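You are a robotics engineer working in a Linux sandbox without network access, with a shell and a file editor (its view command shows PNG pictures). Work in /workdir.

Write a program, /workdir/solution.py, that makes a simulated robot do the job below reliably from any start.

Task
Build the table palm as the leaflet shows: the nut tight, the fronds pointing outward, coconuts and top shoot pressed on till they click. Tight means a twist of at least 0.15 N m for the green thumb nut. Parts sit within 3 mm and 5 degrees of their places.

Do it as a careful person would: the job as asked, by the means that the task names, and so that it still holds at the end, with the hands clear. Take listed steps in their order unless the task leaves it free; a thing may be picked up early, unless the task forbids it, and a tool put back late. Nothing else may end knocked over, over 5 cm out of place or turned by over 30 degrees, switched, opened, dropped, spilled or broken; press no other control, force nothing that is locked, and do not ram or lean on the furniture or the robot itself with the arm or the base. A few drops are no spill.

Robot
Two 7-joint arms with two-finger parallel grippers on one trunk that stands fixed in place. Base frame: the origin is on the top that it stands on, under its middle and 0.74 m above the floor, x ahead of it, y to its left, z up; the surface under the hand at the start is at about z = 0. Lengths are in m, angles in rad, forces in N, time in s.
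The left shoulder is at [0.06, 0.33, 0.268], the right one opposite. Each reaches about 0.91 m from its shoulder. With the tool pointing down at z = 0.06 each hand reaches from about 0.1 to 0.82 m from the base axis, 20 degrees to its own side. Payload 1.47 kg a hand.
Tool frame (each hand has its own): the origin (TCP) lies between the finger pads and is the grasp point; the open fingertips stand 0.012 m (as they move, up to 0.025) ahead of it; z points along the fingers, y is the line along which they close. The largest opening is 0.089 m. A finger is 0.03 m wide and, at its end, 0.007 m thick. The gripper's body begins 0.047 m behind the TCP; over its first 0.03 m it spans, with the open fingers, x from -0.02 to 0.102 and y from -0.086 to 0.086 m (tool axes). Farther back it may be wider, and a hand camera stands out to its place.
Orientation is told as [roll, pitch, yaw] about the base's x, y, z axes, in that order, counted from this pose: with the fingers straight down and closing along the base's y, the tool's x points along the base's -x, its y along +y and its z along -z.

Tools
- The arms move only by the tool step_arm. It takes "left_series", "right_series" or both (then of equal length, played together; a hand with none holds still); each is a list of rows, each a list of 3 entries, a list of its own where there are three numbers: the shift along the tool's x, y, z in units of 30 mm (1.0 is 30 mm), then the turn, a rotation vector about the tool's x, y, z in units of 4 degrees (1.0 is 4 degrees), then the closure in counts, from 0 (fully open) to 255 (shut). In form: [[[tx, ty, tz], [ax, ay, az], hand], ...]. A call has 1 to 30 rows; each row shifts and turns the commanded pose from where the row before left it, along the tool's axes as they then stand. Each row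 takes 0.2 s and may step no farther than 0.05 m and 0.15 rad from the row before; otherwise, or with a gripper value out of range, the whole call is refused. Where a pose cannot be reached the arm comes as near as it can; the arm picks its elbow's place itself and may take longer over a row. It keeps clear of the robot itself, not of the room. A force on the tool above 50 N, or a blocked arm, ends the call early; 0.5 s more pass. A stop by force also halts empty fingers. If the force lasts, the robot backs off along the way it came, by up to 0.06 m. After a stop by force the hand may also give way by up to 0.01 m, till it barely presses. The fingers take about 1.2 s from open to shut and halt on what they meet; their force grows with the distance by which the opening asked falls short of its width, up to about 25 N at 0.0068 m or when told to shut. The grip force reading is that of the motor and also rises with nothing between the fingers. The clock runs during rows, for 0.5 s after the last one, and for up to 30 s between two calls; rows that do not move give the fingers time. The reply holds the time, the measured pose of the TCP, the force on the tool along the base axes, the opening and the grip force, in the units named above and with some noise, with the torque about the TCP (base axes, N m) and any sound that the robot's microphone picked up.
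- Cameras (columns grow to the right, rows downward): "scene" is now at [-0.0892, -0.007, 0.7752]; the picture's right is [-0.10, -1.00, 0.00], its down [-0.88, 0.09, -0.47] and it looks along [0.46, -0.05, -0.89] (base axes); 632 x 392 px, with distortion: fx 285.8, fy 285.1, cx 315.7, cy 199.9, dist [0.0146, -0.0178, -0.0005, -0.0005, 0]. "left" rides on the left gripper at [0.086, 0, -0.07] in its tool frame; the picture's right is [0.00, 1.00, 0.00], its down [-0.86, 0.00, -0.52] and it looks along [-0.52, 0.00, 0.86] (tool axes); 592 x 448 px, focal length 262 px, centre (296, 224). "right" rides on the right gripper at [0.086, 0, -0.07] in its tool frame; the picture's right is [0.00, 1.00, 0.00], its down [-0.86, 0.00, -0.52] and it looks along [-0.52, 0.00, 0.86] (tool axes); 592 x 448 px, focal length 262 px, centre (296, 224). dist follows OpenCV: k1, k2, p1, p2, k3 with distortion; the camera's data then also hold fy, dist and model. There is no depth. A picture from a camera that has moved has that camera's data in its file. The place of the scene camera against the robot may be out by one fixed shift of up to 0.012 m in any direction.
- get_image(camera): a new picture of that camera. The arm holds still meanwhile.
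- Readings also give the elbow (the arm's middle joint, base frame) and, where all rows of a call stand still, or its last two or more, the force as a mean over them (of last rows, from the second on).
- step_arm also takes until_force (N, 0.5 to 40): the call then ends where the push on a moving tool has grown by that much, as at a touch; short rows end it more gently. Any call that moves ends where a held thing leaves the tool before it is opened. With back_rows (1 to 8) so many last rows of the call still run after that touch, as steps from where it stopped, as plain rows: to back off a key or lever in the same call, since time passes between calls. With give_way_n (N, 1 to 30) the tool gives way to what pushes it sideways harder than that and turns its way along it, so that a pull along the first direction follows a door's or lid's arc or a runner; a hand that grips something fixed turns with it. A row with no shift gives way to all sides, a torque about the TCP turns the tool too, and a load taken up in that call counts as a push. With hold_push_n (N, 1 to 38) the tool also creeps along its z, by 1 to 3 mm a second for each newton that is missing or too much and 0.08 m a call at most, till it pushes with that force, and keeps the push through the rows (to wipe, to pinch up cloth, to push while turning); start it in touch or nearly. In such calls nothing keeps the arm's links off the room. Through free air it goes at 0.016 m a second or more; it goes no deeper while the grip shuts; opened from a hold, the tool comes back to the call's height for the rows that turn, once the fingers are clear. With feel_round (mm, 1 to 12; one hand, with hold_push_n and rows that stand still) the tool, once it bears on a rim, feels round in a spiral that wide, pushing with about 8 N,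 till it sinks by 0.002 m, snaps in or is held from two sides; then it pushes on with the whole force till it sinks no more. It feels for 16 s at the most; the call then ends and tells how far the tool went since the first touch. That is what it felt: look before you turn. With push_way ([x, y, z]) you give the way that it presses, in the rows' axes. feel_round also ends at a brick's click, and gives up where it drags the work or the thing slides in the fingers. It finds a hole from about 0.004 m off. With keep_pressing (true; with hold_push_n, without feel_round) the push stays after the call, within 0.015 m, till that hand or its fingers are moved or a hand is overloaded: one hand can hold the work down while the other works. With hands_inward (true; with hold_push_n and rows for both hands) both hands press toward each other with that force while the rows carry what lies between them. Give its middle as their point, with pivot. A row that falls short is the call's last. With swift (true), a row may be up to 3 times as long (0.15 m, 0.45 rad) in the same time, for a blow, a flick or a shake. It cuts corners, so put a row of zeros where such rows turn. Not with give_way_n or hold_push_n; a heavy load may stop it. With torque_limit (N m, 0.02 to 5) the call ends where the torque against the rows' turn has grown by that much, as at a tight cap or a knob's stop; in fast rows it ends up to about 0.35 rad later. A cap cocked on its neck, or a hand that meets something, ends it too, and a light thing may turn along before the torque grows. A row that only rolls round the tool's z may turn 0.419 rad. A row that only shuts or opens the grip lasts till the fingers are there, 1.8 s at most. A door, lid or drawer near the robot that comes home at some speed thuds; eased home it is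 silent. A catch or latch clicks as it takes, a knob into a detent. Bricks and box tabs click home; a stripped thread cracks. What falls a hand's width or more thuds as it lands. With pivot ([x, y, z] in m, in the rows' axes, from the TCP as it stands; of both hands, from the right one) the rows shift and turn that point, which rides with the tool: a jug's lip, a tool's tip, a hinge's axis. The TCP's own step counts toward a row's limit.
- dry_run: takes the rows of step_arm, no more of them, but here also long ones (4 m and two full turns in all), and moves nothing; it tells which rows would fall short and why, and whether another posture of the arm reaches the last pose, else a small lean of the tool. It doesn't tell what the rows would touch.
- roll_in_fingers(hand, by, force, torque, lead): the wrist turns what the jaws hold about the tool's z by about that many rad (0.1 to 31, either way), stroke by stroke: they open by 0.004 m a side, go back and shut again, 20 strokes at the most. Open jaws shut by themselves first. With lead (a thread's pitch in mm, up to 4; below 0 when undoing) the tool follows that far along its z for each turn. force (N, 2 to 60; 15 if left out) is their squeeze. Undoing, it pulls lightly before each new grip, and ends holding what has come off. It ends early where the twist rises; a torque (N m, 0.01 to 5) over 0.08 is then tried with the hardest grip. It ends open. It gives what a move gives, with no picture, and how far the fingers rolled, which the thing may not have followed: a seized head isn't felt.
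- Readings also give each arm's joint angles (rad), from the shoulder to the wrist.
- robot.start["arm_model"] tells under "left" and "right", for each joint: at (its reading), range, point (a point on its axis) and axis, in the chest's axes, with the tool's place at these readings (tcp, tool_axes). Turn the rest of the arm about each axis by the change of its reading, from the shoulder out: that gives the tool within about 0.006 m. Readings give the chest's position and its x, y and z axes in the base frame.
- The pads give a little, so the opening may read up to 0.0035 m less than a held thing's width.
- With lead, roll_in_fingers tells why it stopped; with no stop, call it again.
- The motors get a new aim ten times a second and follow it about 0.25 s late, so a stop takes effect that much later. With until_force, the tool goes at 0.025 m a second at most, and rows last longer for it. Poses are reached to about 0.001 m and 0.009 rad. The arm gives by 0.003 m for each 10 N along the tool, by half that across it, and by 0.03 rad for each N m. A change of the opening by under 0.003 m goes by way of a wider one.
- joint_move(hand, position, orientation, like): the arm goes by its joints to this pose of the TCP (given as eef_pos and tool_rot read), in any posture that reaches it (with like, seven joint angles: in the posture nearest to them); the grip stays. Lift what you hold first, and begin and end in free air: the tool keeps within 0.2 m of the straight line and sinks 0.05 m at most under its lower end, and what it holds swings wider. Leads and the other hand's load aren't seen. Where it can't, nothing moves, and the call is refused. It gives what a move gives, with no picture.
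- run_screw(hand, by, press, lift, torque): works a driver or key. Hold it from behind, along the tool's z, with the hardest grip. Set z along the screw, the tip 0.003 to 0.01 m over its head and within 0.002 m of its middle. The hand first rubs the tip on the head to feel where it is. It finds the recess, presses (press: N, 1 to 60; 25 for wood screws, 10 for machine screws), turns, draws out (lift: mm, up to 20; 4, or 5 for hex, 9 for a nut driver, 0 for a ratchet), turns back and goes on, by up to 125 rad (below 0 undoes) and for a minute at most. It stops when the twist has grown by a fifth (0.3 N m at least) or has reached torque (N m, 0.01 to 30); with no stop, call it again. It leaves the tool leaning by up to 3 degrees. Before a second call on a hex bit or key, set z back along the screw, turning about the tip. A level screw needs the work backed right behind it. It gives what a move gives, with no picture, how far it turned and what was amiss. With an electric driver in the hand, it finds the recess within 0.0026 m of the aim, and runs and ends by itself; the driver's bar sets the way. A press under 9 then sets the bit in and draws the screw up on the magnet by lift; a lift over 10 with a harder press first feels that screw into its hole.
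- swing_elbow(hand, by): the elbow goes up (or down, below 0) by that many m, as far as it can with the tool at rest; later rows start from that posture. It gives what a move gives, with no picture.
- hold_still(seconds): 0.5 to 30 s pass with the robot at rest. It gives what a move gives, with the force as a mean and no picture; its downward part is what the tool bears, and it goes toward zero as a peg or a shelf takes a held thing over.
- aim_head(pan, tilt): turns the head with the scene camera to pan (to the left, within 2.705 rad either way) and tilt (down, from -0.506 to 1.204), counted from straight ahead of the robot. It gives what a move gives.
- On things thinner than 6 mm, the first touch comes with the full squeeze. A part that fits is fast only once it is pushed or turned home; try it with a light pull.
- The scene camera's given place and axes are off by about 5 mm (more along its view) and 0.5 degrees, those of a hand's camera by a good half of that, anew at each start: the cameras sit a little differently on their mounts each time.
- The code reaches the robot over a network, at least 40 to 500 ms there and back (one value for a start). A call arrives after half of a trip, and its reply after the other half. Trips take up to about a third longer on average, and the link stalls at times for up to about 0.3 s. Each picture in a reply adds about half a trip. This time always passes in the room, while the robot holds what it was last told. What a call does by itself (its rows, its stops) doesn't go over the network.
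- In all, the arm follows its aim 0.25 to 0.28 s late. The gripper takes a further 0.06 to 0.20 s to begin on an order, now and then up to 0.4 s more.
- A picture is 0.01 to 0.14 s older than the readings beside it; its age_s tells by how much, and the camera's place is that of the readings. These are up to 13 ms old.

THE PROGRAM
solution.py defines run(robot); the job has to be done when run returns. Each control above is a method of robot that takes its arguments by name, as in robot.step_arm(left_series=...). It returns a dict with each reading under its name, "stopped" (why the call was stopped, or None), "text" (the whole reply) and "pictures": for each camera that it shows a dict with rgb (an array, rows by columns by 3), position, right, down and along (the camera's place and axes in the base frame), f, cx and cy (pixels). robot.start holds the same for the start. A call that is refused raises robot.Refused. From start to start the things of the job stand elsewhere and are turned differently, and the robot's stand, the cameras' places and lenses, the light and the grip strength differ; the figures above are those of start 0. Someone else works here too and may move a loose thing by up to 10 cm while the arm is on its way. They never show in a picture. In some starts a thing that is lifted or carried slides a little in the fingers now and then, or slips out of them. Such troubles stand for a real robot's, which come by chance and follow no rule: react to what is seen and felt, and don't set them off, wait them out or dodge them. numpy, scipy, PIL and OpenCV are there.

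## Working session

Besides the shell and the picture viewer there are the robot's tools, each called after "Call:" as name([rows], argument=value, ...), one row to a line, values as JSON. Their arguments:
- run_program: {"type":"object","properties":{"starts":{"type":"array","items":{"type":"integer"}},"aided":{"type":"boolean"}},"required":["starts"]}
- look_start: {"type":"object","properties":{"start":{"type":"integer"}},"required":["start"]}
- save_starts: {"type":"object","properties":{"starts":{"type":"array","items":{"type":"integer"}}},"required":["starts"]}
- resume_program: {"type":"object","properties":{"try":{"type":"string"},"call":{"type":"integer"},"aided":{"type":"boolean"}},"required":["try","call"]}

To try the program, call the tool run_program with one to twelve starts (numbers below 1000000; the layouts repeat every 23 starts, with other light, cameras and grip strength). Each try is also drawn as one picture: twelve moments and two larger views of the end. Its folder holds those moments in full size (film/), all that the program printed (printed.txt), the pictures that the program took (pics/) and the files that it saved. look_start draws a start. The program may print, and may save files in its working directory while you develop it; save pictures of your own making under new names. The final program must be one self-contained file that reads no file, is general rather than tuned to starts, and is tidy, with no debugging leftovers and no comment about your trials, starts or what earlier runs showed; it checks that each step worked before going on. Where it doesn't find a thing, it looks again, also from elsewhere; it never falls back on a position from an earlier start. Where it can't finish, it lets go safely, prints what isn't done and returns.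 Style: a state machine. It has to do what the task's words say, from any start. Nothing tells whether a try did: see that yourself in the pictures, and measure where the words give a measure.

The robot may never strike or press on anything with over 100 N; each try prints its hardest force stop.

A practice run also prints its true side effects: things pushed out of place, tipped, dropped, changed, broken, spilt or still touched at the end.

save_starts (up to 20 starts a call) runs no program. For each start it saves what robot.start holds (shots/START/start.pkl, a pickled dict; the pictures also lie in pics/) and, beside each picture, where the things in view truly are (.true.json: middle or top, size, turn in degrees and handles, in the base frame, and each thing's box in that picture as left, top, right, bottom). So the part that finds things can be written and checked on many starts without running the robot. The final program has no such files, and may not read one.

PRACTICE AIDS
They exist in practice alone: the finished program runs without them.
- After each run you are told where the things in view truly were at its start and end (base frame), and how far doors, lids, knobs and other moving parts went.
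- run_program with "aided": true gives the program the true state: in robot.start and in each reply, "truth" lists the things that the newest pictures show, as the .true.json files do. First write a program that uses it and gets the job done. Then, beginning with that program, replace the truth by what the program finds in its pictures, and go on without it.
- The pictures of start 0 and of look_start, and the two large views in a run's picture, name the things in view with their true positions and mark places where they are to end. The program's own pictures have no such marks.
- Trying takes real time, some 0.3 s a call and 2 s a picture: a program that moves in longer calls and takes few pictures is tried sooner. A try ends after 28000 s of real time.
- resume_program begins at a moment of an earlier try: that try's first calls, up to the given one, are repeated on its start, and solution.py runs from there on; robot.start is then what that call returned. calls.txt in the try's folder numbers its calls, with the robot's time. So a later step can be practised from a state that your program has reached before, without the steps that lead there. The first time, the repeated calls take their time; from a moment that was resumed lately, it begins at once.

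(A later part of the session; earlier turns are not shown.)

View /tmp/m267.png

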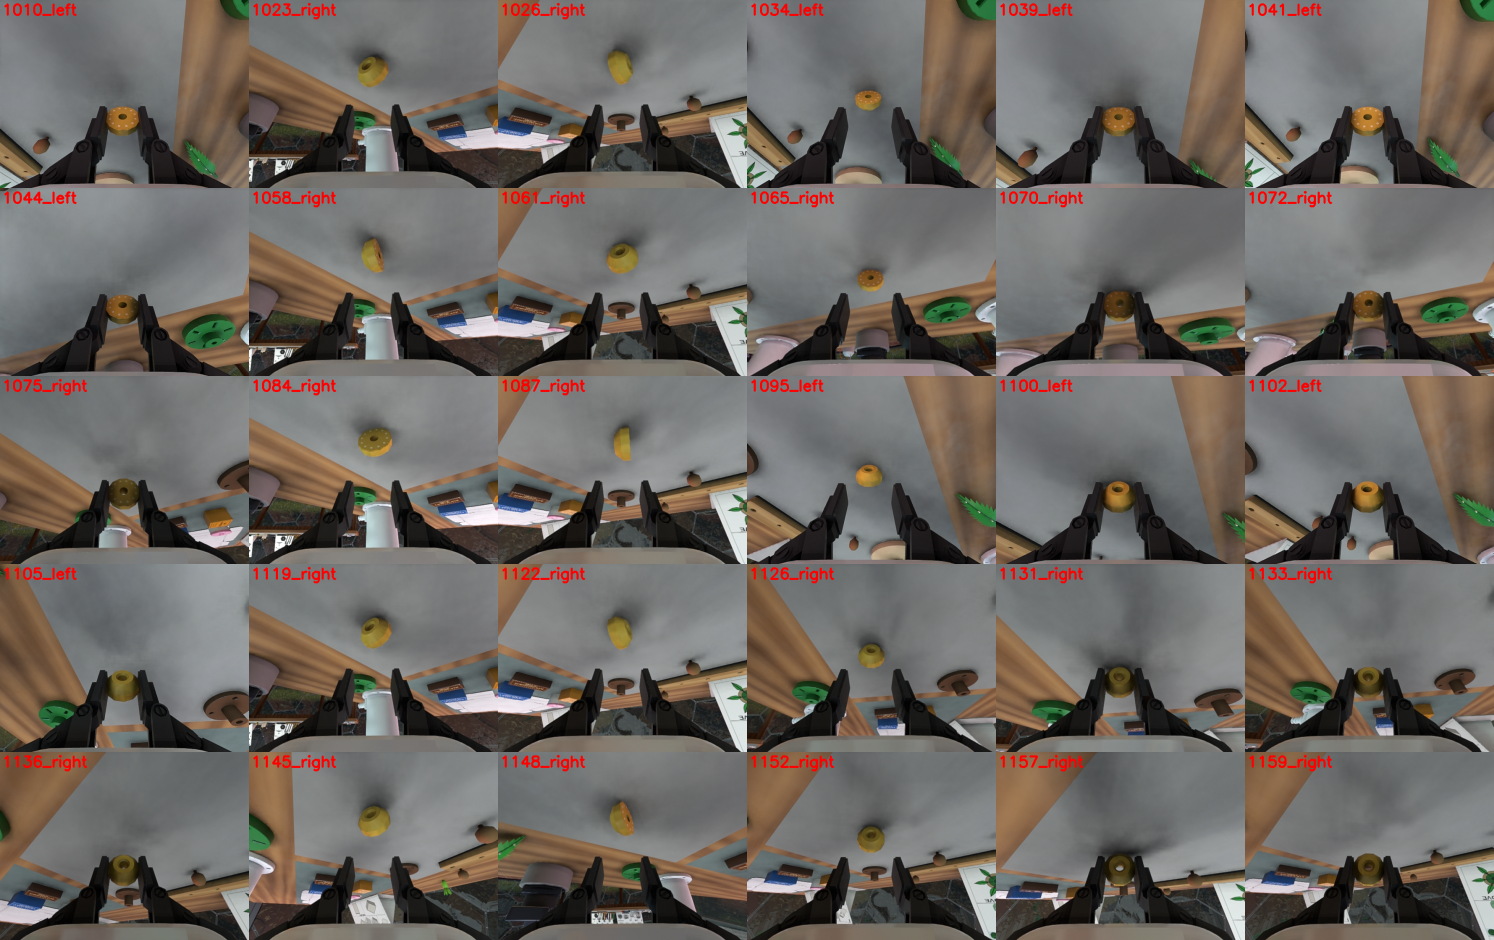

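View /tmp/coco.png

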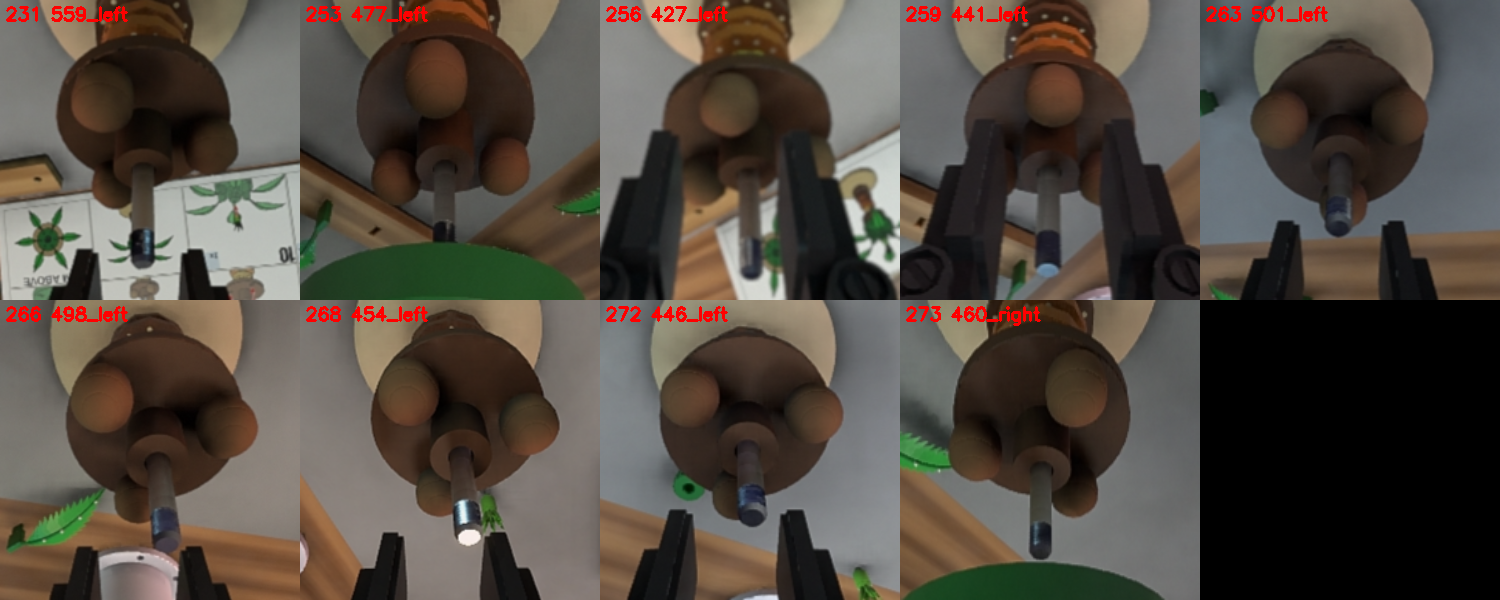

